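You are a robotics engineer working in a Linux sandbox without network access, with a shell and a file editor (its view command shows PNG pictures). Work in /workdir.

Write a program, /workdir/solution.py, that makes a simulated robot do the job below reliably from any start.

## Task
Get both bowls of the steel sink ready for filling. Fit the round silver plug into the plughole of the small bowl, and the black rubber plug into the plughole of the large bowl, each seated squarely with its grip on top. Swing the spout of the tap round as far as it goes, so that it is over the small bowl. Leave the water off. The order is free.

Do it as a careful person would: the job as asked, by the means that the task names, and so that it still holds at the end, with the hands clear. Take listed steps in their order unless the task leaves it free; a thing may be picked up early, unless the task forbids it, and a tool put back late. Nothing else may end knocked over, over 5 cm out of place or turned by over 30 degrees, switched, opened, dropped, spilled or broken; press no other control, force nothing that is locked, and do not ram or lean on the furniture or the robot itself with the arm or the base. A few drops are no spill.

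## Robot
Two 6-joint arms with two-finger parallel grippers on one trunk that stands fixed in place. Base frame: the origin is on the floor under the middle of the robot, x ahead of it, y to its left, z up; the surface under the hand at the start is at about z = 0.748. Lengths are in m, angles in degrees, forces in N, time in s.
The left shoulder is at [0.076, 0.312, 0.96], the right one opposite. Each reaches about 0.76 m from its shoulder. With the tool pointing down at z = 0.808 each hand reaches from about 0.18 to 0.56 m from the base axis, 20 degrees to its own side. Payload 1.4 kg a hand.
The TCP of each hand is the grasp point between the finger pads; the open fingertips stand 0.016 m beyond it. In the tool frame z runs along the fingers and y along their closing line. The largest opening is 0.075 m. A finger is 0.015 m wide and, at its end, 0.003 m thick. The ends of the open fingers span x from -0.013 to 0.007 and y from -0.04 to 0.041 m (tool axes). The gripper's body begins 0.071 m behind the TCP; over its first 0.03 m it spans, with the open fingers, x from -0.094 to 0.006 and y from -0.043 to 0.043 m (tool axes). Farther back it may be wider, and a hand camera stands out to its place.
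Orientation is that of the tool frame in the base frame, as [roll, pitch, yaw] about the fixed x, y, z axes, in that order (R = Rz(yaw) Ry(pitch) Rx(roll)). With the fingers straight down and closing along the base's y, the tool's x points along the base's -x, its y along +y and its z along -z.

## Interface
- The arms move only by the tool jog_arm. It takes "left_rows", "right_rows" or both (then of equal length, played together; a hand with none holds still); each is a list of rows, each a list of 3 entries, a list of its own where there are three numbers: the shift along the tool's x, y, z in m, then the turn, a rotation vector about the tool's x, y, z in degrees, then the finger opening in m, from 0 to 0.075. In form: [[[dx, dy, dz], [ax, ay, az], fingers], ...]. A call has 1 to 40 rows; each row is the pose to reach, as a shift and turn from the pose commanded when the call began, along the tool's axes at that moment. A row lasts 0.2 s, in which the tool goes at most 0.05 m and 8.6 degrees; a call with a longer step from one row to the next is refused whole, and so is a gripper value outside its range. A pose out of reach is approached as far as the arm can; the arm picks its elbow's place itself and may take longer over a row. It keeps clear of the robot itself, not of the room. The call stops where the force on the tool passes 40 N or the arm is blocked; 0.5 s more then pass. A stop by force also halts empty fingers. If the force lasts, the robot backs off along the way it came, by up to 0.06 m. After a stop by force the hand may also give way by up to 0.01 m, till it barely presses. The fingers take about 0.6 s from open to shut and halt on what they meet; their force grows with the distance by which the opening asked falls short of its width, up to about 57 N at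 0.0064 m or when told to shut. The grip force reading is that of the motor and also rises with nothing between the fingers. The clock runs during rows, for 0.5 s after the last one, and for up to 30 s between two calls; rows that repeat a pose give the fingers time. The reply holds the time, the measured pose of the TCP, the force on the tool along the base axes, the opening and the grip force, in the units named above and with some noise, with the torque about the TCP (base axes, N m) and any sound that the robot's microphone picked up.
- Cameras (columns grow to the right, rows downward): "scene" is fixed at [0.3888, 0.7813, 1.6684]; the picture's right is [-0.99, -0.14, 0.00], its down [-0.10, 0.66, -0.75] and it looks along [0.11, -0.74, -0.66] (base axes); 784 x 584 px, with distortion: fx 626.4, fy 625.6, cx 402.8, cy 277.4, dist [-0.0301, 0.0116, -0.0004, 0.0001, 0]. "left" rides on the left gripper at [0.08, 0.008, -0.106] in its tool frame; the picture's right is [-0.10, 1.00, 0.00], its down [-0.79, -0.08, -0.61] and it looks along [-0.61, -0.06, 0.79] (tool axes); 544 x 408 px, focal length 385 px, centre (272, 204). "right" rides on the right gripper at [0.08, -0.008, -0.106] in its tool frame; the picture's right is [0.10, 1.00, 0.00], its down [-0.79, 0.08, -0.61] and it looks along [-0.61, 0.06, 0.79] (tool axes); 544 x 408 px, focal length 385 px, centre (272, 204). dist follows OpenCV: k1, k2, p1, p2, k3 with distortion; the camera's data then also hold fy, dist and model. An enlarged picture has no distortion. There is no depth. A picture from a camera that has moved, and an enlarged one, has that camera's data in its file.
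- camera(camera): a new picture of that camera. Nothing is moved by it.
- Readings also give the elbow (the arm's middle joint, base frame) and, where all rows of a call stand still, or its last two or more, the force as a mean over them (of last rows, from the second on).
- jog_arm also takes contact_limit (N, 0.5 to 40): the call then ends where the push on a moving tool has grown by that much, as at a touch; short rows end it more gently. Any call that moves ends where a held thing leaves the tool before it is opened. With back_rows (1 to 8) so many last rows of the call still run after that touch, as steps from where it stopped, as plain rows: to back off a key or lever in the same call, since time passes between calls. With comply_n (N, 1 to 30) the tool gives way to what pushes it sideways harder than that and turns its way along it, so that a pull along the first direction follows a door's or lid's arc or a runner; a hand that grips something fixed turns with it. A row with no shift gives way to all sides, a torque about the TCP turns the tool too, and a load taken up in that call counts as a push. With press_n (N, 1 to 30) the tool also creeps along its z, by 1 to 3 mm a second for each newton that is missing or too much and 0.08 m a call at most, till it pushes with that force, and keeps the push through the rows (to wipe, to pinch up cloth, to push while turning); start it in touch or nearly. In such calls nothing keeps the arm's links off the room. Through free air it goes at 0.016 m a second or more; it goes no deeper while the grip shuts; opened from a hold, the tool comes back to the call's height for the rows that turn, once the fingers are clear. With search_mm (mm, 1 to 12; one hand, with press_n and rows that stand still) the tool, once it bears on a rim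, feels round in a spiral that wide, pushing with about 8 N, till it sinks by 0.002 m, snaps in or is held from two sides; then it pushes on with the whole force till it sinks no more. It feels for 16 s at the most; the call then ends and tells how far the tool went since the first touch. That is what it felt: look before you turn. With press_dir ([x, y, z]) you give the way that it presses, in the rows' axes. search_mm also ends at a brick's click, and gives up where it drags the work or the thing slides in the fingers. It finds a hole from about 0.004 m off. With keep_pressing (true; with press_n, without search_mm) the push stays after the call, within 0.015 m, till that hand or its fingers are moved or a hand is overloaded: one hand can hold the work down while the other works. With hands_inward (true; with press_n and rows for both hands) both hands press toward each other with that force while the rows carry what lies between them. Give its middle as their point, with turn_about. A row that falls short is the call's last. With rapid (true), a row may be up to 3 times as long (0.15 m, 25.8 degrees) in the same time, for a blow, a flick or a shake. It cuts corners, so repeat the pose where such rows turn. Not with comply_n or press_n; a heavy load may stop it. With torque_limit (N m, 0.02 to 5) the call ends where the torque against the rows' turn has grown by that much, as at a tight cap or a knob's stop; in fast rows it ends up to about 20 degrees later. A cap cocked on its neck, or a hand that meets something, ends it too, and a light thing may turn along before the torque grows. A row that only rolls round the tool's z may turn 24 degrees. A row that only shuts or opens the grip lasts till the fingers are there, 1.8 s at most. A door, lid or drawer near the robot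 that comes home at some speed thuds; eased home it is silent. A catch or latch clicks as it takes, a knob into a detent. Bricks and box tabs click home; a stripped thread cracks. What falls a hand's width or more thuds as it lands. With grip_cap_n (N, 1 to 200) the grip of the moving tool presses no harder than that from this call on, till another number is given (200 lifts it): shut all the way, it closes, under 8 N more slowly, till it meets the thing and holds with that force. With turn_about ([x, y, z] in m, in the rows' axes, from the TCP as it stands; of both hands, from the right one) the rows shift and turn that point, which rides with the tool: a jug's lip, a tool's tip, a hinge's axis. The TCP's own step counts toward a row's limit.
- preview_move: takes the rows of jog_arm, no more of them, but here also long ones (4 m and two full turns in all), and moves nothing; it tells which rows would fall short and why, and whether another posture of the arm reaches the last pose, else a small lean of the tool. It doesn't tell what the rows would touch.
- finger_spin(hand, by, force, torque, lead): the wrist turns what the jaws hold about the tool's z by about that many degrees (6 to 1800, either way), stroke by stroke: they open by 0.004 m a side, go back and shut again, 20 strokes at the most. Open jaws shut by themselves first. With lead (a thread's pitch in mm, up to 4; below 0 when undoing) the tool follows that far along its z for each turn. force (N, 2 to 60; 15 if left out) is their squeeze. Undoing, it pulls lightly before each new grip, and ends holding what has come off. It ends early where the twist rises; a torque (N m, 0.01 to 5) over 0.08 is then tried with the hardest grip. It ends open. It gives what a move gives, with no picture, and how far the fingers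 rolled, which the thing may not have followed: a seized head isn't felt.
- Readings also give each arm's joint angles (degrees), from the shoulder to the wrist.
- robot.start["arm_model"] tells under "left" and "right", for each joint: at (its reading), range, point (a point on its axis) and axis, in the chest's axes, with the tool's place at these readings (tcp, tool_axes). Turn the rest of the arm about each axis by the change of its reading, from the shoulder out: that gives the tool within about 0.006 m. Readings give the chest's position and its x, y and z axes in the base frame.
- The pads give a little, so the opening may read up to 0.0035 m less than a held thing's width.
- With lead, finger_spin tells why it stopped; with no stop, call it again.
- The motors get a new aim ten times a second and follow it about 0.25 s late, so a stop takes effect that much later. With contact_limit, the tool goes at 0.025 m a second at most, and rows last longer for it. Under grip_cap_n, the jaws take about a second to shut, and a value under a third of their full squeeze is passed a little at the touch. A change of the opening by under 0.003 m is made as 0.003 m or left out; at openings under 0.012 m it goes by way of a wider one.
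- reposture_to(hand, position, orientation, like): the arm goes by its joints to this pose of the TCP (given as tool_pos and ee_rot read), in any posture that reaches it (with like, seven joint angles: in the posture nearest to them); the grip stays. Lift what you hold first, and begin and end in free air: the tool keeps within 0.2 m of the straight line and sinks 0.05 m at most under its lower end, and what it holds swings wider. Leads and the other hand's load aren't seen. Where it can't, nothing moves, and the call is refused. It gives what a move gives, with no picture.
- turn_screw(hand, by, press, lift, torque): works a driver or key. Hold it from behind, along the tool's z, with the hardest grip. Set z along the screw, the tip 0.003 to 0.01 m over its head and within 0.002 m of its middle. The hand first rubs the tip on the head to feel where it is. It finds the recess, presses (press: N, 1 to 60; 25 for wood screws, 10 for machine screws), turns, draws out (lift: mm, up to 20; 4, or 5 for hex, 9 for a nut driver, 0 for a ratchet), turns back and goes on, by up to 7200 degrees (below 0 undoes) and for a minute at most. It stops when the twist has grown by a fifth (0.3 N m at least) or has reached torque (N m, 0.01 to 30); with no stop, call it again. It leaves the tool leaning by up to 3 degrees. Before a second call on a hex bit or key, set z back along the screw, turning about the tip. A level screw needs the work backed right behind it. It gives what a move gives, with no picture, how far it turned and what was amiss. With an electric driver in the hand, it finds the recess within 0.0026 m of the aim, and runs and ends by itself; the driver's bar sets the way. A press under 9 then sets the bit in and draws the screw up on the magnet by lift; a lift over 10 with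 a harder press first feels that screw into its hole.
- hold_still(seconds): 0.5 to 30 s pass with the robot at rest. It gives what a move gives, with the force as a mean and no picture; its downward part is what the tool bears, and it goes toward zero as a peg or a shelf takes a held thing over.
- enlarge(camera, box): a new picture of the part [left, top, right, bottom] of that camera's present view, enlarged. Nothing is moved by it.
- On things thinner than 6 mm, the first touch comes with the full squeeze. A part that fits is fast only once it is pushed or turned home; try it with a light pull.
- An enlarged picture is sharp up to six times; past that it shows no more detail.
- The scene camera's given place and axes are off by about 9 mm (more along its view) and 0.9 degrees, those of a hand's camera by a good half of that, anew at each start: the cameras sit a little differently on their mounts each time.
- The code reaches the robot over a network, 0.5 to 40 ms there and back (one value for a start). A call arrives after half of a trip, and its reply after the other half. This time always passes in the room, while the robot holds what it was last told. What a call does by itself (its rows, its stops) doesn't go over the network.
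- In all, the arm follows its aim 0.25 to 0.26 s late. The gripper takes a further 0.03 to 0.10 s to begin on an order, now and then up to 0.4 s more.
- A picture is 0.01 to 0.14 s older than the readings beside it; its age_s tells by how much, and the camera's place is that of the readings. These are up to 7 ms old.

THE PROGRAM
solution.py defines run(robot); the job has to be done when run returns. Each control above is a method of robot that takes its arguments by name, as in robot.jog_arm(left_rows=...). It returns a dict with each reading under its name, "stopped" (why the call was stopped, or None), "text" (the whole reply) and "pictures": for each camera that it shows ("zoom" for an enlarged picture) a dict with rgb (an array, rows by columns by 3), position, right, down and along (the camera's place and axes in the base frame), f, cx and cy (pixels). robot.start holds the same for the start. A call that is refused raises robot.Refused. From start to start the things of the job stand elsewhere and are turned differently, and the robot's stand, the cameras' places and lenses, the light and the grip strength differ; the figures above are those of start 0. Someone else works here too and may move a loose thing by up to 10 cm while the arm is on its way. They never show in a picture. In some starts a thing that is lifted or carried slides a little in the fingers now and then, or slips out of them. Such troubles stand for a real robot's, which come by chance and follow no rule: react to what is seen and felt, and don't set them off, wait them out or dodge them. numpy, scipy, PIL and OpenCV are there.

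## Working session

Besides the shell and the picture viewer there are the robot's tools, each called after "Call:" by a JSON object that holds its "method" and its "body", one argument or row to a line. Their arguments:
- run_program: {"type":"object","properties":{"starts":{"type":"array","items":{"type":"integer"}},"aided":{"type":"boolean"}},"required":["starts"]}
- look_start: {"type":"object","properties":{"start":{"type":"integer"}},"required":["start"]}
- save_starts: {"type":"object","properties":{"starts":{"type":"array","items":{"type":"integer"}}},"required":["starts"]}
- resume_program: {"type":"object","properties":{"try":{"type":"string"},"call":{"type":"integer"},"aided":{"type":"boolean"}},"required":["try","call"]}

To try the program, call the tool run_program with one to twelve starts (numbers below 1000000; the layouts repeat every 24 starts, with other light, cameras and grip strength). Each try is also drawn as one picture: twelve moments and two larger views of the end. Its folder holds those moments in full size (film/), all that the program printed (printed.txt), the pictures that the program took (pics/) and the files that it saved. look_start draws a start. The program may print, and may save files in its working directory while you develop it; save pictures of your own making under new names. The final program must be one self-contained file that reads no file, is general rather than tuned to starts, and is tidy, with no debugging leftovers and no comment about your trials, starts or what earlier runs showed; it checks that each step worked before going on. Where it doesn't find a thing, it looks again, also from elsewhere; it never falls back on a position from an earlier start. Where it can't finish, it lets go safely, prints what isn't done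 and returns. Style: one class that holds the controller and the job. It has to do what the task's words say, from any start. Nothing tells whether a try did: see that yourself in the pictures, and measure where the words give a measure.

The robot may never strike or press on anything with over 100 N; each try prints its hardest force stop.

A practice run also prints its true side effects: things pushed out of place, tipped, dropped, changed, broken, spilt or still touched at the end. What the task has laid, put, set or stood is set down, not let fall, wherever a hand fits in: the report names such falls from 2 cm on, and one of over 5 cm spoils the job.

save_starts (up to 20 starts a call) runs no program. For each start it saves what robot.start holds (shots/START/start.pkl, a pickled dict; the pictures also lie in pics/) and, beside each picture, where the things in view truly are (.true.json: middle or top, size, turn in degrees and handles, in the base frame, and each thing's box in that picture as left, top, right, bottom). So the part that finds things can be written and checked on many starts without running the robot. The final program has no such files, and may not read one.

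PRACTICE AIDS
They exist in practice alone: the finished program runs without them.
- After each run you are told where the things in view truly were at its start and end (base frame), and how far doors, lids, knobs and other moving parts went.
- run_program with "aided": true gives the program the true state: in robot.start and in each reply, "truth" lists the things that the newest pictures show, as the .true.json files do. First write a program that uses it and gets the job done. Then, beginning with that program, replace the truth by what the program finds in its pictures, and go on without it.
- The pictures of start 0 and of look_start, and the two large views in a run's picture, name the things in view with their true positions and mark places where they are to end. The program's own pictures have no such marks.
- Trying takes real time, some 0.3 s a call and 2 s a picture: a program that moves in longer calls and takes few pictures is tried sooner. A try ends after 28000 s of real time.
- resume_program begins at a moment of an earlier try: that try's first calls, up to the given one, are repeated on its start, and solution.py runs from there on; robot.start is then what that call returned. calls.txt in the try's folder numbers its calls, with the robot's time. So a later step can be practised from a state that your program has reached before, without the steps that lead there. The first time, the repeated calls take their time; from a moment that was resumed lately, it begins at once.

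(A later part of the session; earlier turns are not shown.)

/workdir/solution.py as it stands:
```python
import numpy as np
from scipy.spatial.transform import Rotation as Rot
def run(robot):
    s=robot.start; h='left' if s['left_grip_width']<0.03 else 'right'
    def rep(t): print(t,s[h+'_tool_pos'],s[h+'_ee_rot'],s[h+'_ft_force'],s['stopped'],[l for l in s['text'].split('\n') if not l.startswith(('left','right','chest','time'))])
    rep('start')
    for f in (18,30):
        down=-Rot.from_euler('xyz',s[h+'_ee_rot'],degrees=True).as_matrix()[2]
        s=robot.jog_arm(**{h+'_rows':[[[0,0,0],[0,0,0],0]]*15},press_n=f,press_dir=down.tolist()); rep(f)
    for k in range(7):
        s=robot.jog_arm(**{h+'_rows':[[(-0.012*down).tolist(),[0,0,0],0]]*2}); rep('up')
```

```bash
cd /workdir/dev && wc -l src/* && cat build.sh && cat src/a_head.py
```

```text
  435 src/a_head.py
  559 src/b_job.py
   68 src/c_debug.py
 1062 total
#!/bin/bash
cd /workdir/dev; cat src/a_head.py src/b_job.py > main.py
if [ "$1" = final ]; then cp main.py ../solution.py; else cat main.py src/c_debug.py > ../solution.py; fi
python -m py_compile ../solution.py
"""Fits both plugs into their plugholes and swings the tap's spout over the small bowl.

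The job is planned in the sink's frame: base axes, with the origin at the large bowl's plughole.
A pose is [x, y, z, heading, lean, bank] in metres and degrees; lean tips the fingers forward
from straight down. Things are found by laying the outlines of their shapes on the pictures.
"""
from types import SimpleNamespace

import cv2
import numpy as np
from scipy.optimize import least_squares
from scipy.spatial.transform import Rotation

UP = np.array([0.0, 0.0, 1.0])

# The sink. A bowl is (middle, half size at the rim, corner radius); its plughole is in the middle.
FLOOR_HEIGHT = 0.748
RIM = 0.155
RIB = 0.003
TAPER = 0.025
LARGE_BOWL = (np.array([0.0, 0.0, 0.0]), np.array([0.19, 0.206]), 0.09)
SMALL_BOWL = (np.array([-0.03, 0.405, 0.0]), np.array([0.16, 0.147]), 0.07)
SINK_SPAN = (-0.221, 0.289, -0.254, 0.954)
COUNTER_FRONT, BACK_WALL = -0.245, 0.35
BOTTLES_SIDE, BOTTLES_TOP = -0.30, 0.35
DOT_CIRCLE, DOT_RADIUS = 0.02, 0.0045

# Rods are (end, end, radius). The spout's are given from the tap's foot, with the spout along x.
TAP = np.array([0.207, 0.22, RIM])
FIXED_RODS = [(TAP, TAP + [0, 0, 0.11], 0.027),
              (TAP + [0, 0, 0.115], TAP + [-0.045, -0.089, 0.138], 0.014),
              ([0.04, 0.121, 0.005], [0.08, 0.121, 0.005], 0.022),
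              ([0.08, 0.121, 0.015], [0.17, 0.121, 0.135], 0.012)]
SPOUT_RODS = [([0.024, 0, 0.032], [0.19, 0, 0.162], 0.008),
              ([0.19, 0, 0.162], [0.222, 0, 0.163], 0.008),
              ([0.224, 0, 0.148], [0.224, 0, 0.16], 0.01)]
NOZZLE = np.array([0.224, 0.0, 0.153])

# A plug is a stack of turned parts, each (is dark, [(radius, height), ...]).
SILVER_PARTS = [(False, [(0.0334, 0.0), (0.034, 0.004)]),
                (False, [(0.034, 0.0042), (0.005, 0.008)]),
                (False, [(0.006, 0.0085), (0.0045, 0.0174)]),
                (False, [(0.0047, 0.017), (0.0098, 0.0196), (0.009, 0.025), (0.0065, 0.027)])]
BLACK_PARTS = [(True, [(0.0339, 0.0), (0.0352, 0.011), (0.012, 0.022)]),
               (False, [(0.0129, 0.0246), (0.0154, 0.0259), (0.0132, 0.0265)]),
               (True, [(0.0073, 0.026), (0.0117, 0.05), (0.0098, 0.056)])]

# The hand, in tool axes. A finger's y counts outward from its pad; balls are (x, y, z, radius).
FINGER_OUTLINE = np.array([[0.0048, 0.0193, -0.0376], [0.0049, 0.0078, -0.0106], [0.0051, 0.0028, 0.0164],
                           [0.0047, 0.0, 0.0156], [-0.0056, 0.0, 0.0157], [-0.0188, 0.0001, 0.0016],
                           [-0.044, 0.002, -0.0251]])
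FINGER_BALLS = np.array([[0.0, 0.002, 0.011, 0.006], [-0.009, 0.004, -0.008, 0.013], [-0.018, 0.008, -0.035, 0.022]])
BODY_BALLS = np.array([[x, y, -0.08, 0.028] for x in (-0.015, -0.073) for y in (-0.025, 0.025)]
                      + [[0.04, 0, -0.122, 0.015], [-0.044, 0, -0.12, 0.035], [-0.044, 0, -0.17, 0.035],
                         [-0.112, 0, -0.185, 0.035], [-0.044, 0, -0.24, 0.04]])
CAMERA_BALL = np.array([0.09, 0.008, -0.118, 0.021])
RACK_ROW = 335
OPEN = 0.06

# The arm. LAG is how far friction keeps each joint behind its command, in degrees.
WRIST = np.array([-0.044, 0.0, -0.1666])
SHOULDER_OUT, UPPER_ARM, FOREARM, WRIST_LINK, ELBOW_ZERO = 0.02, 0.264, 0.2522, 0.074, 13.77
JOINT_RANGE = np.array([[-148, 148], [-88, 118], [2, 175], [-88, 88], [2, 178], [-118, 118]])
LAG = np.array([0.15, 0.85, 0.4, 0.3, 0.25, 0.15])

# Planning. Tightness is 0 with ROOM to spare and 1 at a touch or at the end of the arm's reach.
ROOM = 0.035
TOO_TIGHT = 0.8
POSE_SCALE = np.array([1, 1, 1, 0.003, 0.003, 0.003])


def turn(rotvec):
    return cv2.Rodrigues(np.asarray(rotvec, float))[0]


def unit(v):
    return v / np.maximum(np.linalg.norm(v, axis=-1, keepdims=True), 1e-12)


def angle_between(a, b):
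    return np.arccos(np.clip((unit(a) * unit(b)).sum(-1), -1, 1))


def tilt_to(axis):
    """The shortest rotation that takes the vertical to an axis."""
    return turn(unit(np.cross(UP, axis)) * angle_between(UP, axis))


def lattice(*axes):
    return np.stack(np.meshgrid(*axes, indexing="ij"), -1).reshape(-1, len(axes))


def about(reach, step):
    return np.arange(-reach, reach + step / 2, step)


def ring(radius, z, count=40):
    a = np.arange(count) * 2 * np.pi / count
    return np.column_stack([radius * np.cos(a), radius * np.sin(a), np.full(count, z)])


def rounded_box(x0, x1, y0, y1, radius):
    """The corners of a rounded rectangle at the height of the rim."""
    middles = [(x1 - radius, y1 - radius), (x0 + radius, y1 - radius),
               (x0 + radius, y0 + radius), (x1 - radius, y0 + radius)]
    return np.vstack([np.roll(ring(radius, RIM, 32), -8 * i, 0)[:9] + [x, y, 0] for i, (x, y) in enumerate(middles)])


def along_path(corners, step, closed=False):
    """Evenly spaced points and unit tangents along a polyline."""
    corners = np.vstack([corners, corners[:1]]) if closed else np.asarray(corners, float)
    run = np.r_[0, np.cumsum(np.linalg.norm(np.diff(corners, axis=0), axis=1))]
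    at = np.arange(step / 2, run[-1], step)
    leg = np.searchsorted(run, at) - 1
    tangents = unit(corners[leg + 1] - corners[leg])
    return corners[leg] + tangents * (at - run[leg])[:, None], tangents


def joined(pieces):
    return tuple(np.concatenate(column) for column in zip(*pieces))


def minimise(cost, mean, spread, rounds=14, count=160):
    """Cross-entropy search; cost takes a stack of candidates. Gives the best one and its cost."""
    random, best = np.random.default_rng(0), mean
    for _ in range(rounds):
        tries = np.concatenate([[best, mean], mean + spread * random.standard_normal((count,) + mean.shape)])
        costs = cost(tries)
        elite = tries[np.argsort(costs)[:count // 8]]
        best, spread, mean = elite[0], 0.3 * spread + 0.7 * np.sqrt(((elite - mean) ** 2).mean(0)), elite.mean(0)
    return best, costs.min()


def inside_bowl(points, bowl):
    """Level distance from a bowl's wall, positive inside."""
    middle, half, corner = bowl
    over = np.abs(points[..., :2] - middle[:2]) - (half - corner)
    outside = np.hypot(*np.moveaxis(np.maximum(over, 0), -1, 0)) + np.minimum(over.max(-1), 0)
    return corner - outside - TAPER * np.clip(1 - points[..., 2] / RIM, 0, 1)


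def wall_distance(points):
    """Distance from the counter, the bowls' walls and what stands around the sink."""
    x, y, z = np.moveaxis(points, -1, 0)
    gap = np.maximum(np.maximum(inside_bowl(points, LARGE_BOWL), inside_bowl(points, SMALL_BOWL)), COUNTER_FRONT - x)
    counter = np.where(z > RIM, np.hypot(np.maximum(gap, 0), z - RIM), np.maximum(gap, z - RIM))
    return np.minimum(np.minimum(counter, BACK_WALL - x), np.maximum(y - BOTTLES_SIDE, z - BOTTLES_TOP))


def rod_distance(points, rods):
    flat, nearest = points.reshape(-1, 3), np.inf
    for a, b, radius in rods:
        rel, way = flat - a, np.subtract(b, a)
        rel -= np.clip(rel @ way / (way @ way), 0, 1)[:, None] * way
        nearest = np.minimum(nearest, np.sqrt(np.einsum("ij,ij->i", rel, rel)) - radius)
    return nearest.reshape(points.shape[:-1])


def on_spout(points, heading):
    return np.asarray(points) @ turn(np.radians(heading) * UP).T + TAP


def standing_places(step):
    """Every place on the sink where a plug can stand."""
    x0, x1, y0, y1 = SINK_SPAN
    places = lattice(np.arange(x0, x1, step), np.arange(y0, y1, step), [0.0])
    gap = np.maximum(inside_bowl(places, LARGE_BOWL), inside_bowl(places, SMALL_BOWL))
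    return np.vstack([places[gap > 0.02], places[gap < -TAPER] + (RIM + RIB) * UP])


def orientation(poses):
    angles = np.reshape(poses, (-1, 6))[:, [3, 5, 4]] * [1, 1, -1] + [0, 0, 180]
    return Rotation.from_euler("ZXY", angles, degrees=True).as_matrix().reshape(np.shape(poses)[:-1] + (3, 3))


def pose_of(position, axes):
    heading, bank, pitch = Rotation.from_matrix(axes).as_euler("ZXY", degrees=True)
    return np.r_[position, heading, -pitch % 360 - 180, bank]


def raised(poses, height):
    return poses + np.array([0, 0, height, 0, 0, 0])


def between(corners, step):
    """Poses along straight legs through the given ones, without the first."""
    counts = np.ceil(np.linalg.norm(np.diff(corners, axis=0) * POSE_SCALE, axis=1) / step + 1e-9).astype(int)
    return np.vstack([np.linspace(a, b, n + 1)[1:] for a, b, n in zip(corners, corners[1:], counts)])


def solve_arm(position, axes):
    """Joint angles, stretch, elbow and wrist for tool poses, all measured from the arm's first joint."""
    hub, z = position + axes @ WRIST, axes[..., 2]
    out = unit(hub * [1, 1, 0])
    pitch = np.arctan2((z * out).sum(-1), z[..., 2])[..., None] % (2 * np.pi)
    wrist = hub - WRIST_LINK * (np.sin(pitch) * out + np.cos(pitch) * UP)
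    level = np.cos(pitch) * out - np.sin(pitch) * UP
    r, h = (wrist * out).sum(-1) - SHOULDER_OUT, wrist[..., 2]
    stretch = np.hypot(r, h)
    upper = np.arctan2(r, h) - np.arccos(np.clip(
        (stretch ** 2 + UPPER_ARM ** 2 - FOREARM ** 2) / (2 * stretch * UPPER_ARM), -1, 1))
    elbow_r, elbow_h = UPPER_ARM * np.sin(upper), UPPER_ARM * np.cos(upper)
    lower = np.arctan2(r - elbow_r, h - elbow_h) + np.radians(ELBOW_ZERO)
    swing = np.arccos(np.clip(-(z * np.cross(UP, out)).sum(-1), -1, 1))
    roll = np.arctan2((axes[..., 0] * np.cross(z, level)).sum(-1), (axes[..., 0] * level).sum(-1))
    joints = [np.arctan2(out[..., 1], out[..., 0]), upper, lower - upper, pitch[..., 0] - lower, swing, roll]
    elbow = (SHOULDER_OUT + elbow_r)[..., None] * out + elbow_h[..., None] * UP
    return np.degrees(np.stack(joints, -1)), stretch, elbow, wrist


def place_tool(joints):
    """The tool's position and axes for joint angles; the inverse of solve_arm."""
    base, upper, elbow, wrist, swing, roll = np.radians(joints)
    angles = np.array([upper, upper + elbow - np.radians(ELBOW_ZERO), upper + elbow + wrist])
    links = np.array([UPPER_ARM, FOREARM, WRIST_LINK])
    hub = turn(base * UP) @ [SHOULDER_OUT + links @ np.sin(angles), 0, links @ np.cos(angles)]
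    axes = turn(base * UP) @ Rotation.from_euler("YXZ", [angles[2], np.pi / 2 - swing, roll]).as_matrix()
    return hub - axes @ WRIST, axes


def make_view(picture):
    """A picture with its camera model; the columns of axes are right, down and along."""
    u, _, vt = np.linalg.svd(np.column_stack([picture["right"], picture["down"], picture["along"]]))
    rgb = np.asarray(picture["rgb"])
    return SimpleNamespace(
        origin=np.array(picture["position"], float), axes=u @ vt,
        focal=np.array([picture["f"], picture.get("fy", picture["f"])]),
        centre=np.array([picture["cx"], picture["cy"]]) - 0.5, bend=picture.get("dist", (0, 0))[:2],
        log=np.log(rgb.astype(np.float32) + 10), free=np.ones(rgb.shape[:2], np.uint8), slopes={})


def project(view, points):
    local = (points - view.origin) @ view.axes
    xy = local[..., :2] / np.maximum(local[..., 2:], 1e-3)
    r2 = np.minimum(xy[..., :1] ** 2 + xy[..., 1:] ** 2, 1)
    return xy * (1 + view.bend[0] * r2 + view.bend[1] * r2 * r2) * view.focal + view.centre


def pixels_per_mm(view, point):
    return 0.001 * view.focal[0] / np.linalg.norm(point - view.origin)


def sample(image, uv):
    """An image's values at pixel positions of any shape; zero outside it."""
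    flat = np.clip(uv.reshape(-1, 2), -9, 9999).astype(np.float32)
    values = cv2.remap(image, np.resize(flat, (len(flat) // 1024 + 1, 1024, 2)), None, cv2.INTER_LINEAR)
    return values.reshape((-1,) + image.shape[2:])[:len(flat)].reshape(uv.shape[:-1] + image.shape[2:])


def slopes(view, blur):
    """Two images: the brightness gradient with a usable flag, and the colour structure tensor."""
    blur = round(float(np.clip(blur, 0.8, 5)), 1)
    if blur not in view.slopes:
        smooth = cv2.GaussianBlur(view.log, (0, 0), blur)
        smooth += 0.5 * (smooth - smooth.mean(2, keepdims=True))
        gx, gy = (cv2.Sobel(smooth, cv2.CV_32F, a, 1 - a, scale=blur / 8) for a in (1, 0))
        usable = cv2.erode(view.free, np.ones((int(2 * blur) * 2 + 1,) * 2, np.uint8), borderValue=0)
        layers = [a.mean(2) * usable for a in (gx, gy, np.ones_like(gx), gx * gx - gy * gy, 2 * gx * gy, gx * gx + gy * gy)]
        view.slopes[blur] = np.dstack(layers[:3]), np.dstack(layers[3:])
    return view.slopes[blur]


def edge_normals(view, points, tangents):
    uv = project(view, points)
    way = unit(project(view, points + 1e-4 * tangents) - uv)
    return uv, np.stack([way[..., 1], -way[..., 0]], -1)


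def edge_match(view, blur, uv, normals, dark):
    """For each outline point: how well an edge runs through it (-1 to 1), its strength, and if it is in sight."""
    (gx, gy, seen), (plus, cross, energy) = (np.moveaxis(sample(image, uv), -1, 0) for image in slopes(view, blur))
    nx, ny, level = normals[..., 0], normals[..., 1], energy + 0.012 ** 2
    aligned = (plus * (nx * nx - ny * ny) + cross * 2 * nx * ny) / level
    outward = (gx * nx + gy * ny) / np.sqrt(level)
    return np.where(dark, outward * outward * outward, aligned), energy, seen


def outline_scores(view, blur, outline, shifts):
    """How well an outline lies on the picture's edges at each shift; a mostly hidden one scores low."""
    points, tangents, dark = outline
    scores = []
    for batch in np.array_split(shifts, len(shifts) // 1000 + 1):
        match, _, seen = edge_match(view, blur, *edge_normals(view, batch[:, None] + points, tangents), dark)
        scores.append(match.sum(1) / np.maximum(seen.sum(1), 0.5 * len(points) + 1))
    return np.concatenate(scores)


def fit_outline(view, outline, move, spread, reaches):
    """Pulls a model's outline onto the picture's edges; gives the parameters and the score.

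    outline(x) gives the model's points, tangents and dark-inside flags, move(x, points) places them,
    spread holds the prior deviations of x about zero, and reaches the search widths in pixels."""
    def placed(x):
        points, tangents, dark = outline(x)
        return points, (move(x, points), move(x, points + tangents) - move(x, points), dark)

    x = np.zeros(len(spread))
    for reach in reaches:
        points, (at, tangents, dark) = placed(x)
        uv, normals = edge_normals(view, at, tangents)
        steps = np.linspace(-2.5, 2.5, 21) * max(reach, 1)
        match, energy, seen = edge_match(view, 0.8 if reach < 2.5 else 1.5,
                                         uv[:, None] + steps[:, None] * normals[:, None], normals[:, None], dark[:, None])
        strength = energy ** 0.2 * np.maximum(match, 0)
        before, middle, after = strength[:, :-2], strength[:, 1:-1], strength[:, 2:]
        peaks = middle * (middle >= before) * (middle > after)
        best = np.arange(len(uv)), (peaks * np.exp(-0.5 * (steps[1:-1] / reach) ** 2)).argmax(1)
        vertex = 0.5 * (after - before)[best] / ((2 * middle - before - after)[best] + 1e-9)
        target = steps[1:-1][best[1]] + (steps[1] - steps[0]) * np.clip(vertex, -0.5, 0.5)
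        trust = (peaks[best] > 0) * match[:, 1:-1][best] ** 2 * (seen.min(1) > 0.99)
        jacobian = np.stack([((project(view, move(x + 1e-5 * e, points)) - uv) * normals).sum(1) / 1e-5
                             for e in np.eye(len(x))], 1)
        step = np.zeros_like(x)
        for _ in range(4):
            weight = trust / (1 + ((target - jacobian @ step) / (0.7 * reach)) ** 2) / (2 * reach) ** 2
            step = np.linalg.solve(jacobian.T @ (jacobian * weight[:, None]) + np.diag(spread ** -2.0),
                                   jacobian.T @ (weight * target) - x / spread ** 2)
        x = x + step
    return x, outline_scores(view, 1.0, placed(x)[1], np.zeros((1, 3)))[0]


def align_camera(view, edges, shifts, spread):
    """The camera's origin and axes in the frame of a model with known edges, and the score of the fit."""
    outline = edges + (np.zeros(len(edges[0]), bool),)
    shift = shifts[outline_scores(view, 2.0, outline, shifts).argmax()]
    x, score = fit_outline(view, lambda x: outline,
                           lambda x, p: (p + shift - view.origin) @ turn(x[3:]).T + view.origin + x[:3],
                           np.repeat(spread, 3), [4, 4, 3, 3, 2, 2, 1.5, 1.5, 1, 1])
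    return view.origin - shift - x[:3] @ turn(x[3:]), turn(x[3:]).T @ view.axes, score


def silhouette(view, parts, place, step):
    """The visible outline of convex parts, each (is dark, points), of which later ones hide earlier ones."""
    hulls = []
    for _, cloud in parts:
        uv = project(view, place(cloud)).astype(np.float32)
        order = cv2.convexHull(uv, returnPoints=False)[:, 0]
        hulls.append((cloud[order], uv[order]))
    pieces = []
    for i, (dark, _) in enumerate(parts):
        points, tangents = along_path(hulls[i][0], step, closed=True)
        uv, keep = project(view, place(points)), np.ones(len(points), bool)
        for _, other in hulls[i + 1:] + (hulls[:i] if dark else []):
            side, rel = np.roll(other, -1, 0) - other, uv[:, None] - other
            keep &= (side[:, 0] * rel[..., 1] - side[:, 1] * rel[..., 0]).min(1) < 0
        pieces.append((points[keep], tangents[keep], np.full(keep.sum(), dark)))
    return joined(pieces)


def sink_edges():
    pieces = [along_path(rounded_box(x - a, x + a, y - b, y + b, corner), 0.012, True)
              for (x, y, _), (a, b), corner in (LARGE_BOWL, SMALL_BOWL)]
    pieces.append(along_path(rounded_box(*SINK_SPAN, 0.1), 0.02, True))
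    pieces += [along_path([[x, 0.58, RIM], [x, 0.88, RIM]], 0.04) for x in 0.209 - 0.038 * np.arange(11)]
    for middle, _, _ in (LARGE_BOWL, SMALL_BOWL):
        pieces += [along_path(ring(DOT_RADIUS, 0) + middle + dot, 0.005, True) for dot in ring(DOT_CIRCLE, 0, 12)[1::2]]
    return joined(pieces)


def both_fingers(rows, opening):
    """Rows that start with x, y, z on a finger, for the two fingers at an opening."""
    side = np.arange(rows.shape[1]) == 1
    return [np.where(side, sign * (rows + opening / 2), rows) for sign in (1, -1)]


def wrong_tone(view, parts, feet, tilt):
    """For a bright plug: whether its disc at each of the feet would be much darker than the steel around it."""
    disc, around = (np.median(sample(view.log, project(view, feet[:, None] + ring(r, z, 12) @ tilt.T)).mean(-1), 1)
                    for r, z in ((0.026, 0.008), (0.05, 0.0)))
    return (around - disc > 0.6) & (not parts[0][0])


def find_plug(view, parts, places, axis=UP):
    """Looks for a plug with its foot near any of the places; gives its foot, its axis and the score."""
    tilt = tilt_to(axis)
    tiles = np.unique(np.floor((places - places.min(0)) / 0.09), axis=0, return_inverse=True)[1].ravel()
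    peaks = []
    for tile in range(tiles.max() + 1):
        feet = places[tiles == tile]
        points, tangents, dark = silhouette(view, parts, lambda p: p @ tilt.T + feet.mean(0), 0.005)
        scores = outline_scores(view, 1.5 * pixels_per_mm(view, feet.mean(0)),
                                (points @ tilt.T, tangents @ tilt.T, dark), feet) - wrong_tone(view, parts, feet, tilt)
        peaks.append((scores.max(), feet[scores.argmax()]))
    fits = []
    for _, foot in sorted(peaks, key=lambda peak: -peak[0])[:3]:
        def move(x, points):
            return points @ (turn(tilt @ [x[3], x[4], 0]) @ tilt).T + foot + x[:3]

        reaches = np.array([3, 2.5, 2.5, 2, 2, 1.5, 1.5, 1, 1, 0.7, 0.7, 0.5]) * pixels_per_mm(view, foot)
        x, score = fit_outline(view, lambda x: silhouette(view, parts, lambda p: move(x, p), 0.0015), move,
                               np.array([0.015, 0.015, 0.015, 0.1, 0.1]), np.maximum(reaches, 0.7))
        found = foot + x[:3]
        fits.append((found, move(x, UP) - found, score - wrong_tone(view, parts, found[None], tilt)[0]))
    return max(fits, key=lambda fit: fit[2])


def find_plughole(view, expected):
    """The place and axes of the plughole's ring of dark dots, or None if too few of them show."""
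    size = 1000 * DOT_RADIUS * pixels_per_mm(view, expected)
    kernel = cv2.getStructuringElement(cv2.MORPH_ELLIPSE, (int(2 * size) * 2 + 1,) * 2)
    dark = cv2.morphologyEx(cv2.GaussianBlur(view.log.mean(2), (0, 0), 1), cv2.MORPH_BLACKHAT, kernel) > 0.4
    _, labels, stats, middles = cv2.connectedComponentsWithStats(dark.astype(np.uint8))
    usable = cv2.erode(view.free, np.ones((3, 3), np.uint8), borderValue=0)
    area = stats[:, 4] / (np.pi * size ** 2)
    whole = np.bincount(labels[usable == 0], minlength=len(area)) == 0
    blobs = middles[whole & (area > 0.3) & (area < 1.6) & (stats[:, 2:4].max(1) < 3.2 * size)]
    rays = np.column_stack([(blobs - view.centre) / view.focal, np.ones(len(blobs))]) @ view.axes.T
    spots = view.origin + rays * (expected[2] - view.origin[2]) / np.minimum(rays[:, 2:], -0.01)
    dots = ring(DOT_CIRCLE, 0, 12)[1::2]
    guesses = (spots[:, None] - dots).reshape(-1, 3)
    guesses = guesses[np.linalg.norm(guesses - expected, axis=1) < 0.1]
    if not len(guesses):
        return None
    misses = np.linalg.norm(guesses[:, None, None] + dots[:, None] - spots, axis=-1)
    best = np.minimum(misses.min(2), 0.009).sum(1).argmin()
    shown = misses[best].min(1) < 0.009
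    if shown.sum() < 5:
        return None
    seen = blobs[misses[best].argmin(1)[shown]]
    fit = least_squares(lambda x: np.r_[(project(view, dots[shown] @ turn(x[3:]).T + x[:3]) - seen).ravel(), x[3:]],
                        np.r_[guesses[best], 0, 0, 0])
    return (fit.x[:3], turn(fit.x[3:])) if np.abs(fit.fun).max() < 0.8 else None


def find_spout(view, headings):
    """The heading at which the spout's outline fits best, and the score; nozzle and tube count alike."""
    ball = np.vstack([ring(np.cos(a), np.sin(a), 16) for a in np.radians(about(80, 20))])
    parts = [(False, np.vstack([radius * ball + a, radius * ball + b])) for a, b, radius in SPOUT_RODS]
    scores = []
    for heading in headings:
        points, tangents, dark = silhouette(view, parts, lambda p: on_spout(p, heading), 0.002)
        thin = (points[:, 0] > 0.17) | (np.arange(len(points)) % 4 == 0)
        outline = on_spout(points[thin], heading), on_spout(tangents[thin], heading) - TAP, dark[thin]
        scores.append(outline_scores(view, pixels_per_mm(view, TAP), outline, lattice(*[about(0.004, 0.002)] * 3)).max())
    return headings[np.argmax(scores)], max(scores)
```

```bash
cd /workdir/dev && sed -n 1,430p src/b_job.py
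```

```text
GIVE=0.012
class SinkJob:
    """The controller of the two arms, and the job. A step that does not work raises RuntimeError."""

    def __init__(self, robot):
        self.robot, self.state = robot, robot.start
        self.arms = [self.make_arm("left", 1), self.make_arm("right", -1)]
        self.plugs = [self.make_plug("silver plug", SILVER_PARTS, 0.029, self.arms[0], SMALL_BOWL),
                      self.make_plug("black plug", BLACK_PARTS, 0.048, self.arms[1], LARGE_BOWL)]
        self.places = standing_places(0.004)
        self.scene_mount = None
        self.spout, self.swung = None, False

    def make_arm(self, side, sign):
        """origin and twist turn the arm's readings into the sink's frame; doubt is how far off that may be."""
        arm = SimpleNamespace(side=side, sign=sign, base=np.array([0.06, 0.3 * sign, 0.96]), origin=np.zeros(3),
                              twist=np.eye(3), doubt=0.04, opening=self.state[f"{side}_grip_width"], load=None)
        arm.aim = self.joints(arm)
        return arm

    @staticmethod
    def make_plug(name, parts, grip_height, arm, bowl):
        return SimpleNamespace(name=name, arm=arm, hole=bowl[0], grip_height=grip_height, foot=None, seated=False,
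                               disc_top=parts[0][1][1][1], top=parts[-1][1][-1][1],
                               parts=[(dark, np.vstack([ring(r, z) for r, z in steps])) for dark, steps in parts])

    # Readings

    def tool(self, arm):
        """The tool's position and axes in the sink's frame."""
        axes = Rotation.from_euler("xyz", self.state[f"{arm.side}_ee_rot"], degrees=True).as_matrix()
        return self.state[f"{arm.side}_tool_pos"] - arm.origin, axes @ arm.twist

    def pose(self, arm):
        return pose_of(*self.tool(arm))

    def posture(self, arm, poses):
        return solve_arm(poses[..., :3] + arm.origin - arm.base, orientation(poses) @ arm.twist.T)

    def joints(self, arm):
        return self.posture(arm, self.pose(arm))[0]

    def anchor(self, arm, seen, known, error):
        """Corrects the arm's readings by a landmark that is at known, but was seen elsewhere and turned by error."""
        position, axes = self.tool(arm)
        arm.twist = arm.twist @ axes.T @ error.T @ axes
        arm.origin = arm.origin + position + (seen - position) @ error - known

    # Motion

    def jog(self, arm, rows, **options):
        self.state = self.robot.jog_arm(**{f"{arm.side}_rows": rows}, **options)
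        if self.state["stopped"]:
            arm.aim = self.joints(arm)
        if arm.load and self.state[f"{arm.side}_grip_width"] < 0.005:
            arm.load = None
            raise RuntimeError("it slipped out of the fingers")
        if self.state["stopped"]:
            raise RuntimeError(f"the {arm.side} arm was stopped: {self.state['stopped']}")

    def command(self, arm, aims):
        """Plays joint aims as rows; the first step is halved, as it may have friction's slack to take up."""
        position, axes = place_tool(arm.aim)
        rows = []
        for joints in [(arm.aim + aims[0]) / 2, *aims, aims[-1]]:
            to_position, to_axes = place_tool(joints)
            rows.append([((to_position - position) @ axes).tolist(),
                         Rotation.from_matrix(axes.T @ to_axes).as_rotvec(degrees=True).tolist(), arm.opening])
        arm.aim = aims[-1]
        self.jog(arm, rows)

    def glide(self, arm, poses, pushing=False):
        """Goes through the poses, one a row, with each joint's aim leading by its lag."""
        for batch in np.array_split(self.posture(arm, poses)[0], len(poses) // 30 + 1):
            lead, aims = np.clip(arm.aim - self.joints(arm), -1.5 * LAG, 1.5 * LAG), []
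            for joints, step in zip(batch, np.diff(batch, axis=0, prepend=[self.joints(arm)])):
                lead = np.clip(lead + 6 * step, np.minimum(lead, -LAG), np.maximum(lead, LAG))
                aims.append(joints + lead)
            self.command(arm, aims)

    def relax(self, arm):
        """Takes any push off the hand by aiming at where it is."""
        self.command(arm, np.linspace(arm.aim, self.joints(arm), 4)[1:])

    def settle(self, arm, pose):
        """Goes slowly and straight to a pose nearby, and corrects what friction leaves over."""
        for _ in range(5):
            self.glide(arm, between([self.pose(arm), pose], 0.008))
            miss = np.abs(self.pose(arm) - pose)[:3]
            if np.all(miss < [0.0015, 0.0015, 0.0025]) or miss.max() > 0.02:
                break
        if miss.max() > 0.006:
            raise RuntimeError(f"the {arm.side} hand does not get to its place")

    def rise(self, arm, height):
        self.glide(arm, between([self.pose(arm), raised(self.pose(arm), height)], 0.008))

    def set_fingers(self, arm, opening):
        arm.opening = opening
        self.jog(arm, [[[0, 0, 0], [0, 0, 0], opening]] * 4)

    def press_down(self, arm, pose, give):
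        """Lowers the hand through a pose until it stays behind by give, and takes the push off again."""
        for depth in np.arange(0, 0.05, 0.004):
            self.glide(arm, raised(pose, -depth)[None], pushing=True)
            if self.pose(arm)[2] - pose[2] + depth > give:
                break
        self.relax(arm)

    def travel(self, arm, goal):
        self.glide(arm, between(self.route(arm, self.pose(arm), goal), 0.018))
        if np.linalg.norm(self.pose(arm)[:3] - goal[:3]) > 0.025:
            raise RuntimeError(f"the {arm.side} hand does not get to its place")

    def park(self, arm):
        self.travel(arm, np.r_[[0.27, 0.38 * arm.sign, 1.05] - arm.origin, 20 * arm.sign, 25, 0])

    # Planning

    def balls(self, arm):
        """Balls that cover the fingers and what they hold, and balls that cover the rest of the hand."""
        front = both_fingers(FINGER_BALLS, 0.02 if arm.load else arm.opening)
        if arm.load:
            foot, axis = arm.load
            front.append(np.column_stack([ring(0.027, 0.008, 10) @ tilt_to(axis).T + foot, np.full(10, 0.009)]))
        return np.vstack(front), np.vstack([BODY_BALLS, CAMERA_BALL * [1, arm.sign, 1, 1]])

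    def clearance(self, points, loose=True):
        """Distance from everything but the floor of the bowls; the spout and the plugs count if loose."""
        rods = list(FIXED_RODS)
        if loose and self.spout is not None:
            rods += [(on_spout(a, self.spout), on_spout(b, self.spout), radius) for a, b, radius in SPOUT_RODS]
        gap = np.minimum(wall_distance(points), rod_distance(points, rods))
        for plug in self.plugs:
            if loose and plug.foot is not None:
                x, y, z = np.moveaxis(points - plug.foot, -1, 0)
                for radius, top in ((0.035, plug.disc_top), (0.012, plug.top)):
                    gap = np.minimum(gap, np.hypot(np.maximum(np.hypot(x, y) - radius, 0), np.maximum(z - top, 0)))
        return gap

    def tightness(self, arm, poses, loose=True):
        """For each pose, how tight it is for each part of the arm, for its reach and for each joint."""
        joints, stretch, elbow, wrist = self.posture(arm, poses)
        balls = np.vstack(self.balls(arm))
        hand = poses[..., None, :3] + balls[:, :3] @ orientation(poses).swapaxes(-1, -2)
        forearm = np.stack([wrist + share * (elbow - wrist) for share in (0.25, 0.5)], -2) + arm.base - arm.origin
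        points = np.concatenate([hand, forearm], -2)
        gap = np.minimum(self.clearance(points, loose), points[..., 2] + 0.01) - np.r_[balls[:, 3], 0.038, 0.038]
        spare = np.minimum(joints - JOINT_RANGE[:, 0], JOINT_RANGE[:, 1] - joints)
        return np.maximum(np.concatenate([1 - gap / ROOM, (stretch[..., None] - 0.49) / 0.024, 1 - spare / 10], -1), 0)

    @staticmethod
    def penalty(tight):
        return (tight ** 3).sum(-1) + 100 * np.maximum(tight.max(-1) - TOO_TIGHT, 0)

    def route(self, arm, start, goal):
        """The corners of a short way between two poses that keeps clear of everything."""
        def tightest(corners):
            return self.tightness(arm, between(corners, 0.006)).max()

        def corners_of(vias):
            ends = [np.broadcast_to(end, vias.shape[:-2] + (1, 6)) for end in (start, goal)]
            return np.concatenate([ends[0], vias, ends[1]], -2)

        def cost(vias):
            corners = corners_of(vias)
            legs = np.diff(corners, axis=1)
            poses = corners[:, :-1, None] + np.linspace(0.125, 1, 8)[:, None] * legs[:, :, None]
            penalty = self.penalty(self.tightness(arm, poses))
            return (np.linalg.norm(legs * POSE_SCALE, axis=-1) * (1 + 10 * penalty.mean(-1))).sum(-1) \
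                + 0.3 * penalty.max((1, 2))

        ends = self.tightness(arm, np.array([start, goal])).max(1)
        if tightest([start, goal]) < max(0.2, ends.max() + 0.02) and ends[1] < TOO_TIGHT:
            return np.array([start, goal])
        straight, over = np.linspace(start, goal, 4)[1:3], np.array([start, goal])
        over[:, 2] = np.maximum(over[:, 2], RIM + 0.1)
        spread = np.array([0.03, 0.03, 0.03, 8, 8, 0])
        vias, _ = min((minimise(cost, guess, spread, count=80) for guess in (straight, over)), key=lambda best: best[1])
        if tightest(corners_of(vias)) > max(TOO_TIGHT + 0.05, ends[0] + 0.05):
            raise RuntimeError(f"the {arm.side} hand has no clear way")
        return corners_of(vias)

    @staticmethod
    def heading_to(arm, point):
        x, y, _ = point + arm.origin - arm.base
        return np.degrees(np.arctan2(y, x))

    def viewpoint(self, arm, target, radius, wish):
        """A pose near the wished one, and no lower, from which the hand's camera sees all of a round target."""
        eye, camera_axes, field = arm.mount
        front = self.balls(arm)[0]
        shade = np.arcsin(front[:, 3] / np.linalg.norm(front[:, :3] - eye, axis=1))
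        shares = np.linspace(0.1, 0.8, 8)

        def cost(poses):
            axes = orientation(poses)
            sight = np.einsum("ni,nij->nj", target - poses[:, :3], axes) - eye
            size = radius / np.linalg.norm(sight, axis=1)
            x, y, z = (sight @ camera_axes).T
            x, y = np.arctan2([x, y], z)
            line = poses[:, None, :3] + (eye + shares[:, None] * sight[:, None]) @ axes.swapaxes(1, 2)
            faults = np.column_stack([
                np.abs(x) + size - field[0], size - y - field[1], y + size - 0.5 * field[1],
                shade + size[:, None] - angle_between(sight[:, None], front[:, :3] - eye),
                (shares * radius - self.clearance(line, loose=False)) / 0.2, (wish[2] - poses[:, 2]) / 0.1])
            return (20 * self.penalty(self.tightness(arm, poses)) + (np.maximum(faults / 0.03, 0) ** 2).sum(1)
                    + (((poses - wish) * POSE_SCALE / 0.08) ** 2).sum(1))

        return minimise(cost, wish, np.array([0.03, 0.04, 0.02, 12, 8, 0]), rounds=20)[0]

    def overview(self, arm, target, aside=0.0):
        """A viewpoint for a place on the sink from well above the rim."""
        wish = np.r_[target[0] - 0.1, target[1] + aside, RIM + 0.09, self.heading_to(arm, target), 10, 0]
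        return self.viewpoint(arm, target, 0.06, wish)

    def hand_poses(self, arm, point, leans):
        """For each lean: poses with the tool at a point, over a fan of headings."""
        headings = self.heading_to(arm, point) + about(50, 5)
        angles = lattice(leans, headings, [0.0])[:, [1, 0, 2]].reshape(len(leans), -1, 3)
        return np.concatenate([np.broadcast_to(point, angles.shape), angles], -1)

    def working_cost(self, arm, poses):
        """The cost of working at each pose and a little above it, with the headings nearest to straight cheapest."""
        swing = self.posture(arm, poses)[0][..., 4] - 90
        return sum(self.penalty(self.tightness(arm, raised(poses, height), loose))
                   for height, loose in ((0.0, False), (0.03, True))) + 0.2 * (swing / 30) ** 2

    def choose_grasp(self, plug):
        """The grasp of a plug whose lean also suits the plughole best."""
        leans = np.arange(0.0, 63, 2)
        picks, puts = (self.hand_poses(plug.arm, foot + plug.grip_height * UP, leans) for foot in (plug.foot, plug.hole))
        pick_costs, put_costs = (self.working_cost(plug.arm, poses) for poses in (picks, puts))
        best = (pick_costs.min(1) + np.minimum(put_costs.min(1), 4) + 0.01 * leans).argmin()
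        grasp = picks[best, pick_costs[best].argmin()]
        if self.tightness(plug.arm, grasp, loose=False).max() > 0.95:
            raise RuntimeError("it is out of reach")
        return grasp

    def placing_pose(self, arm, goal, headings):
        """The best pose that stands the held plug squarely on a goal, and how tight it is just above."""
        foot, axis = arm.load
        lean, bank = np.degrees([np.arctan2(-axis[0], -axis[2]), np.arcsin(axis[1])])
        poses = lattice([0.0], [0.0], [0.0], headings, [lean], [bank])
        poses[:, :3] = goal - orientation(poses) @ foot
        best = poses[self.working_cost(arm, raised(poses, 0.005)).argmin()]
        return best, self.tightness(arm, raised(best, 0.005)).max()

    @staticmethod
    def pushing_poses(headings, skew, lean):
        """Poses with the flank of the shut fingers against the nozzle, for the spout at each of the headings."""
        poses = np.array([np.r_[on_spout(NOZZLE + [0, 0.019, 0], heading), heading - 180 + skew, lean, 0]
                          for heading in headings])
        poses[:, :3] += orientation(poses) @ [0.01, 0, 0.012]
        return poses

    def plan_stroke(self):
        """The arm, spout headings and poses for the push that can take the spout farthest."""
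        headings = np.arange(self.spout + 11, 118, -2.5)
        strokes = []
        for arm in self.arms:
            for skew, lean in lattice(np.arange(-30, 41, 10), np.arange(40, 86, 5)):
                poses = self.pushing_poses(headings, skew, lean)
                tight = self.tightness(arm, poses, loose=False)
                count = np.r_[tight.max(1) > 0.7, True].argmax()
                cost = self.penalty(tight[:count]).sum() / 20 + (skew / 40) ** 2 + ((lean - 65) / 40) ** 2 - count
                strokes.append((cost, arm, headings[:count], poses[:count]))
        _, arm, headings, poses = min(strokes, key=lambda stroke: stroke[0])
        if len(poses) < 8:
            raise RuntimeError("it is out of reach")
        return arm, headings, poses

    # Sight

    def calibrate_hand(self, arm):
        """Finds where the hand's camera sits from the outline of the fingers in its first picture."""
        view = make_view(self.robot.start["pictures"][arm.side])
        position, axes = self.tool(arm)
        view.origin, view.axes = (view.origin - position) @ axes, axes.T @ view.axes
        edges = joined(along_path(finger, 0.0015) for finger in both_fingers(FINGER_OUTLINE, arm.opening))
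        shifts = lattice(about(0.014, 0.001), about(0.014, 0.001), about(0.016, 0.002)) @ view.axes.T
        eye, camera_axes, score = align_camera(view, edges, shifts, [0.005, 0.008])
        if score < 0.5:
            eye, camera_axes = view.origin, view.axes
        arm.mount = eye, camera_axes, np.arctan(view.centre / view.focal) - 0.04

    def locate_sink(self):
        """Finds the sink in the scene camera; between tries the hands go up, out of its sight."""
        picture = self.robot.start["pictures"]["scene"]
        shifts = lattice(np.arange(0.45, 0.8, 0.006), np.arange(-0.6, 0.05, 0.006), [FLOOR_HEIGHT])
        for arm in self.arms + [None]:
            view = make_view(picture)
            *self.scene_mount, score = align_camera(view, sink_edges(), shifts, [0.015, 0.017])
            if score > 0.45:
                break
            if arm is None:
                raise RuntimeError("the sink is not to be seen")
            pose = self.pose(arm)
            self.glide(arm, between([pose, np.r_[pose[:2], 1.05, pose[3], 25, 0]], 0.018))
            picture = self.robot.camera(camera="scene")["pictures"]["scene"]
        for arm in self.arms:
            arm.origin = np.r_[(view.origin - self.scene_mount[0])[:2], FLOOR_HEIGHT]

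    def scene_view(self):
        view = make_view(self.robot.camera(camera="scene")["pictures"]["scene"])
        view.origin, view.axes = self.scene_mount
        return view

    def hand_view(self, arm):
        """A picture from the resting hand, with the fingers and their rack masked."""
        self.state = self.robot.hold_still(seconds=0.5)
        view = make_view(self.robot.camera(camera=arm.side)["pictures"][arm.side])
        position, axes = self.tool(arm)
        view.origin, view.axes = position + axes @ arm.mount[0], axes @ arm.mount[1]
        view.free[RACK_ROW:] = 0
        outline = np.vstack([FINGER_OUTLINE, [[0.005, 0.035, -0.06], [-0.06, 0.002, -0.05]]])
        for finger in both_fingers(outline, self.state[f"{arm.side}_grip_width"]):
            hull = cv2.convexHull(project(view, position + finger @ axes.T).round().astype(np.int32))
            cv2.fillConvexPoly(view.free, hull, 0)
            cv2.polylines(view.free, [hull], True, 0, 5)
        return view

    def sight_plug_from_afar(self, plug):
        view = self.scene_view()
        foot, _, score = find_plug(view, plug.parts, self.places)
        if score < 0.6:
            return False
        ground = 0.0 if foot[2] < RIM / 2 else RIM + RIB
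        plug.foot = foot + (foot - view.origin) * (ground - foot[2]) / (foot[2] - view.origin[2])
        return True

    def sight_plug(self, plug, reach):
        """Looks with the hand for the standing plug within reach of its last place, or anywhere if it has none."""
        arm, view = plug.arm, self.hand_view(plug.arm)
        places = self.places[sample(view.free, project(view, self.places + 0.02 * UP)) > 0]
        if plug.foot is not None:
            places = places[np.linalg.norm(places - plug.foot, axis=1) < reach]
            places = np.vstack([places, plug.foot + lattice(*[about(0.006, 0.002)] * 3)])
        if arm.doubt > 0.02:
            places = np.vstack([places + height * UP for height in about(0.03, 0.015)])
        if not len(places):
            return False
        foot, axis, score = find_plug(view, plug.parts, places)
        if score < 0.6 or angle_between(axis, UP) > np.radians(15):
            return False
        if arm.doubt:
            position = self.tool(arm)[0]
            known = position + (foot - position) @ tilt_to(axis)
            known[2] = 0.0 if known[2] < RIM / 2 else RIM + RIB
            if plug.foot is not None and np.linalg.norm(known - plug.foot) < arm.doubt:
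                known = plug.foot
            self.anchor(arm, foot, known, tilt_to(axis))
            foot, axis, arm.doubt = known, UP, 0.02
        plug.foot, plug.tilt = foot, np.degrees(angle_between(axis, UP))
        return True

    def sight_load(self, plug):
        """Measures how the plug sits in the fingers."""
        arm = plug.arm
        for reach in (0.009, 0.021):
            view = self.hand_view(arm)
            position, axes = self.tool(arm)
            places = position + axes @ arm.load[0] + lattice(*[about(reach, 0.003)] * 3)
            foot, axis, score = find_plug(view, plug.parts, places, axes @ arm.load[1])
            if score > 0.45:
                arm.load = (foot - position) @ axes, axis @ axes
                return True
        return False

    def sight_plughole(self, plug):
        found = find_plughole(self.hand_view(plug.arm), plug.hole)
        if found:
            self.anchor(plug.arm, found[0], plug.hole, found[1])
            plug.arm.doubt = 0.0
        return bool(found)

    def locate_plug(self, plug):
        """Searches with the scene camera, then with the hand over the likely places."""
        likely = [plug.hole] if plug.foot is None else [plug.foot, plug.hole]
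        if self.sight_plug_from_afar(plug):
            return
        plug.foot = None
        sweep = [[0.08, 0.0, 0.0], [0.0, -0.1, 0.0], [0.0, 0.1, 0.0]] if plug.hole[1] < TAP[1] else \
            [[-0.1, 0.63, RIM], [-0.1, 0.8, RIM], [0.05, 0.7, RIM]]
        for target in likely + sweep:
            self.travel(plug.arm, self.overview(plug.arm, np.array(target)))
            if self.sight_plug(plug, np.inf):
                return
        self.park(plug.arm)
        if not self.sight_plug_from_afar(plug):
            raise RuntimeError("it is not to be seen")

    def locate_spout(self):
        """Measures the spout's heading with the scene camera, or else with a hand's."""
        headings = np.arange(128.0, 240)
        heading, score = find_spout(self.scene_view(), headings)
        for arm in self.arms:
            if score < 0.45:
                self.park(arm)
                heading, score = max(find_spout(self.scene_view(), headings), find_spout(self.hand_view(arm), headings),
                                     key=lambda found: found[1])
        if score < 0.45:
            raise RuntimeError("it is not to be seen")
        self.spout = heading

    # The job

    def look_closely(self, plug, pose):
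        """Looks at the standing plug from near a grasping pose, with the fingertips above its grip."""
        wish = raised(pose, plug.top + 0.026 - plug.grip_height)
        self.travel(plug.arm, self.viewpoint(plug.arm, plug.foot + 0.012 * UP, 0.015, wish))
        return self.sight_plug(plug, 0.13)

    def pick_up(self, plug):
        arm = plug.arm
        self.set_fingers(arm, OPEN)
        if arm.doubt:
            self.travel(arm, self.overview(arm, plug.hole))
            self.sight_plughole(plug)
        if plug.foot is None:
            self.locate_plug(plug)
        if np.linalg.norm(self.pose(arm)[:3] - plug.foot) > 0.12:
            self.travel(arm, self.overview(arm, plug.foot))
            if not self.sight_plug(plug, 0.15):
                self.locate_plug(plug)
        for _ in range(5):
            before = plug.foot
            if not self.look_closely(plug, self.choose_grasp(plug)):
```

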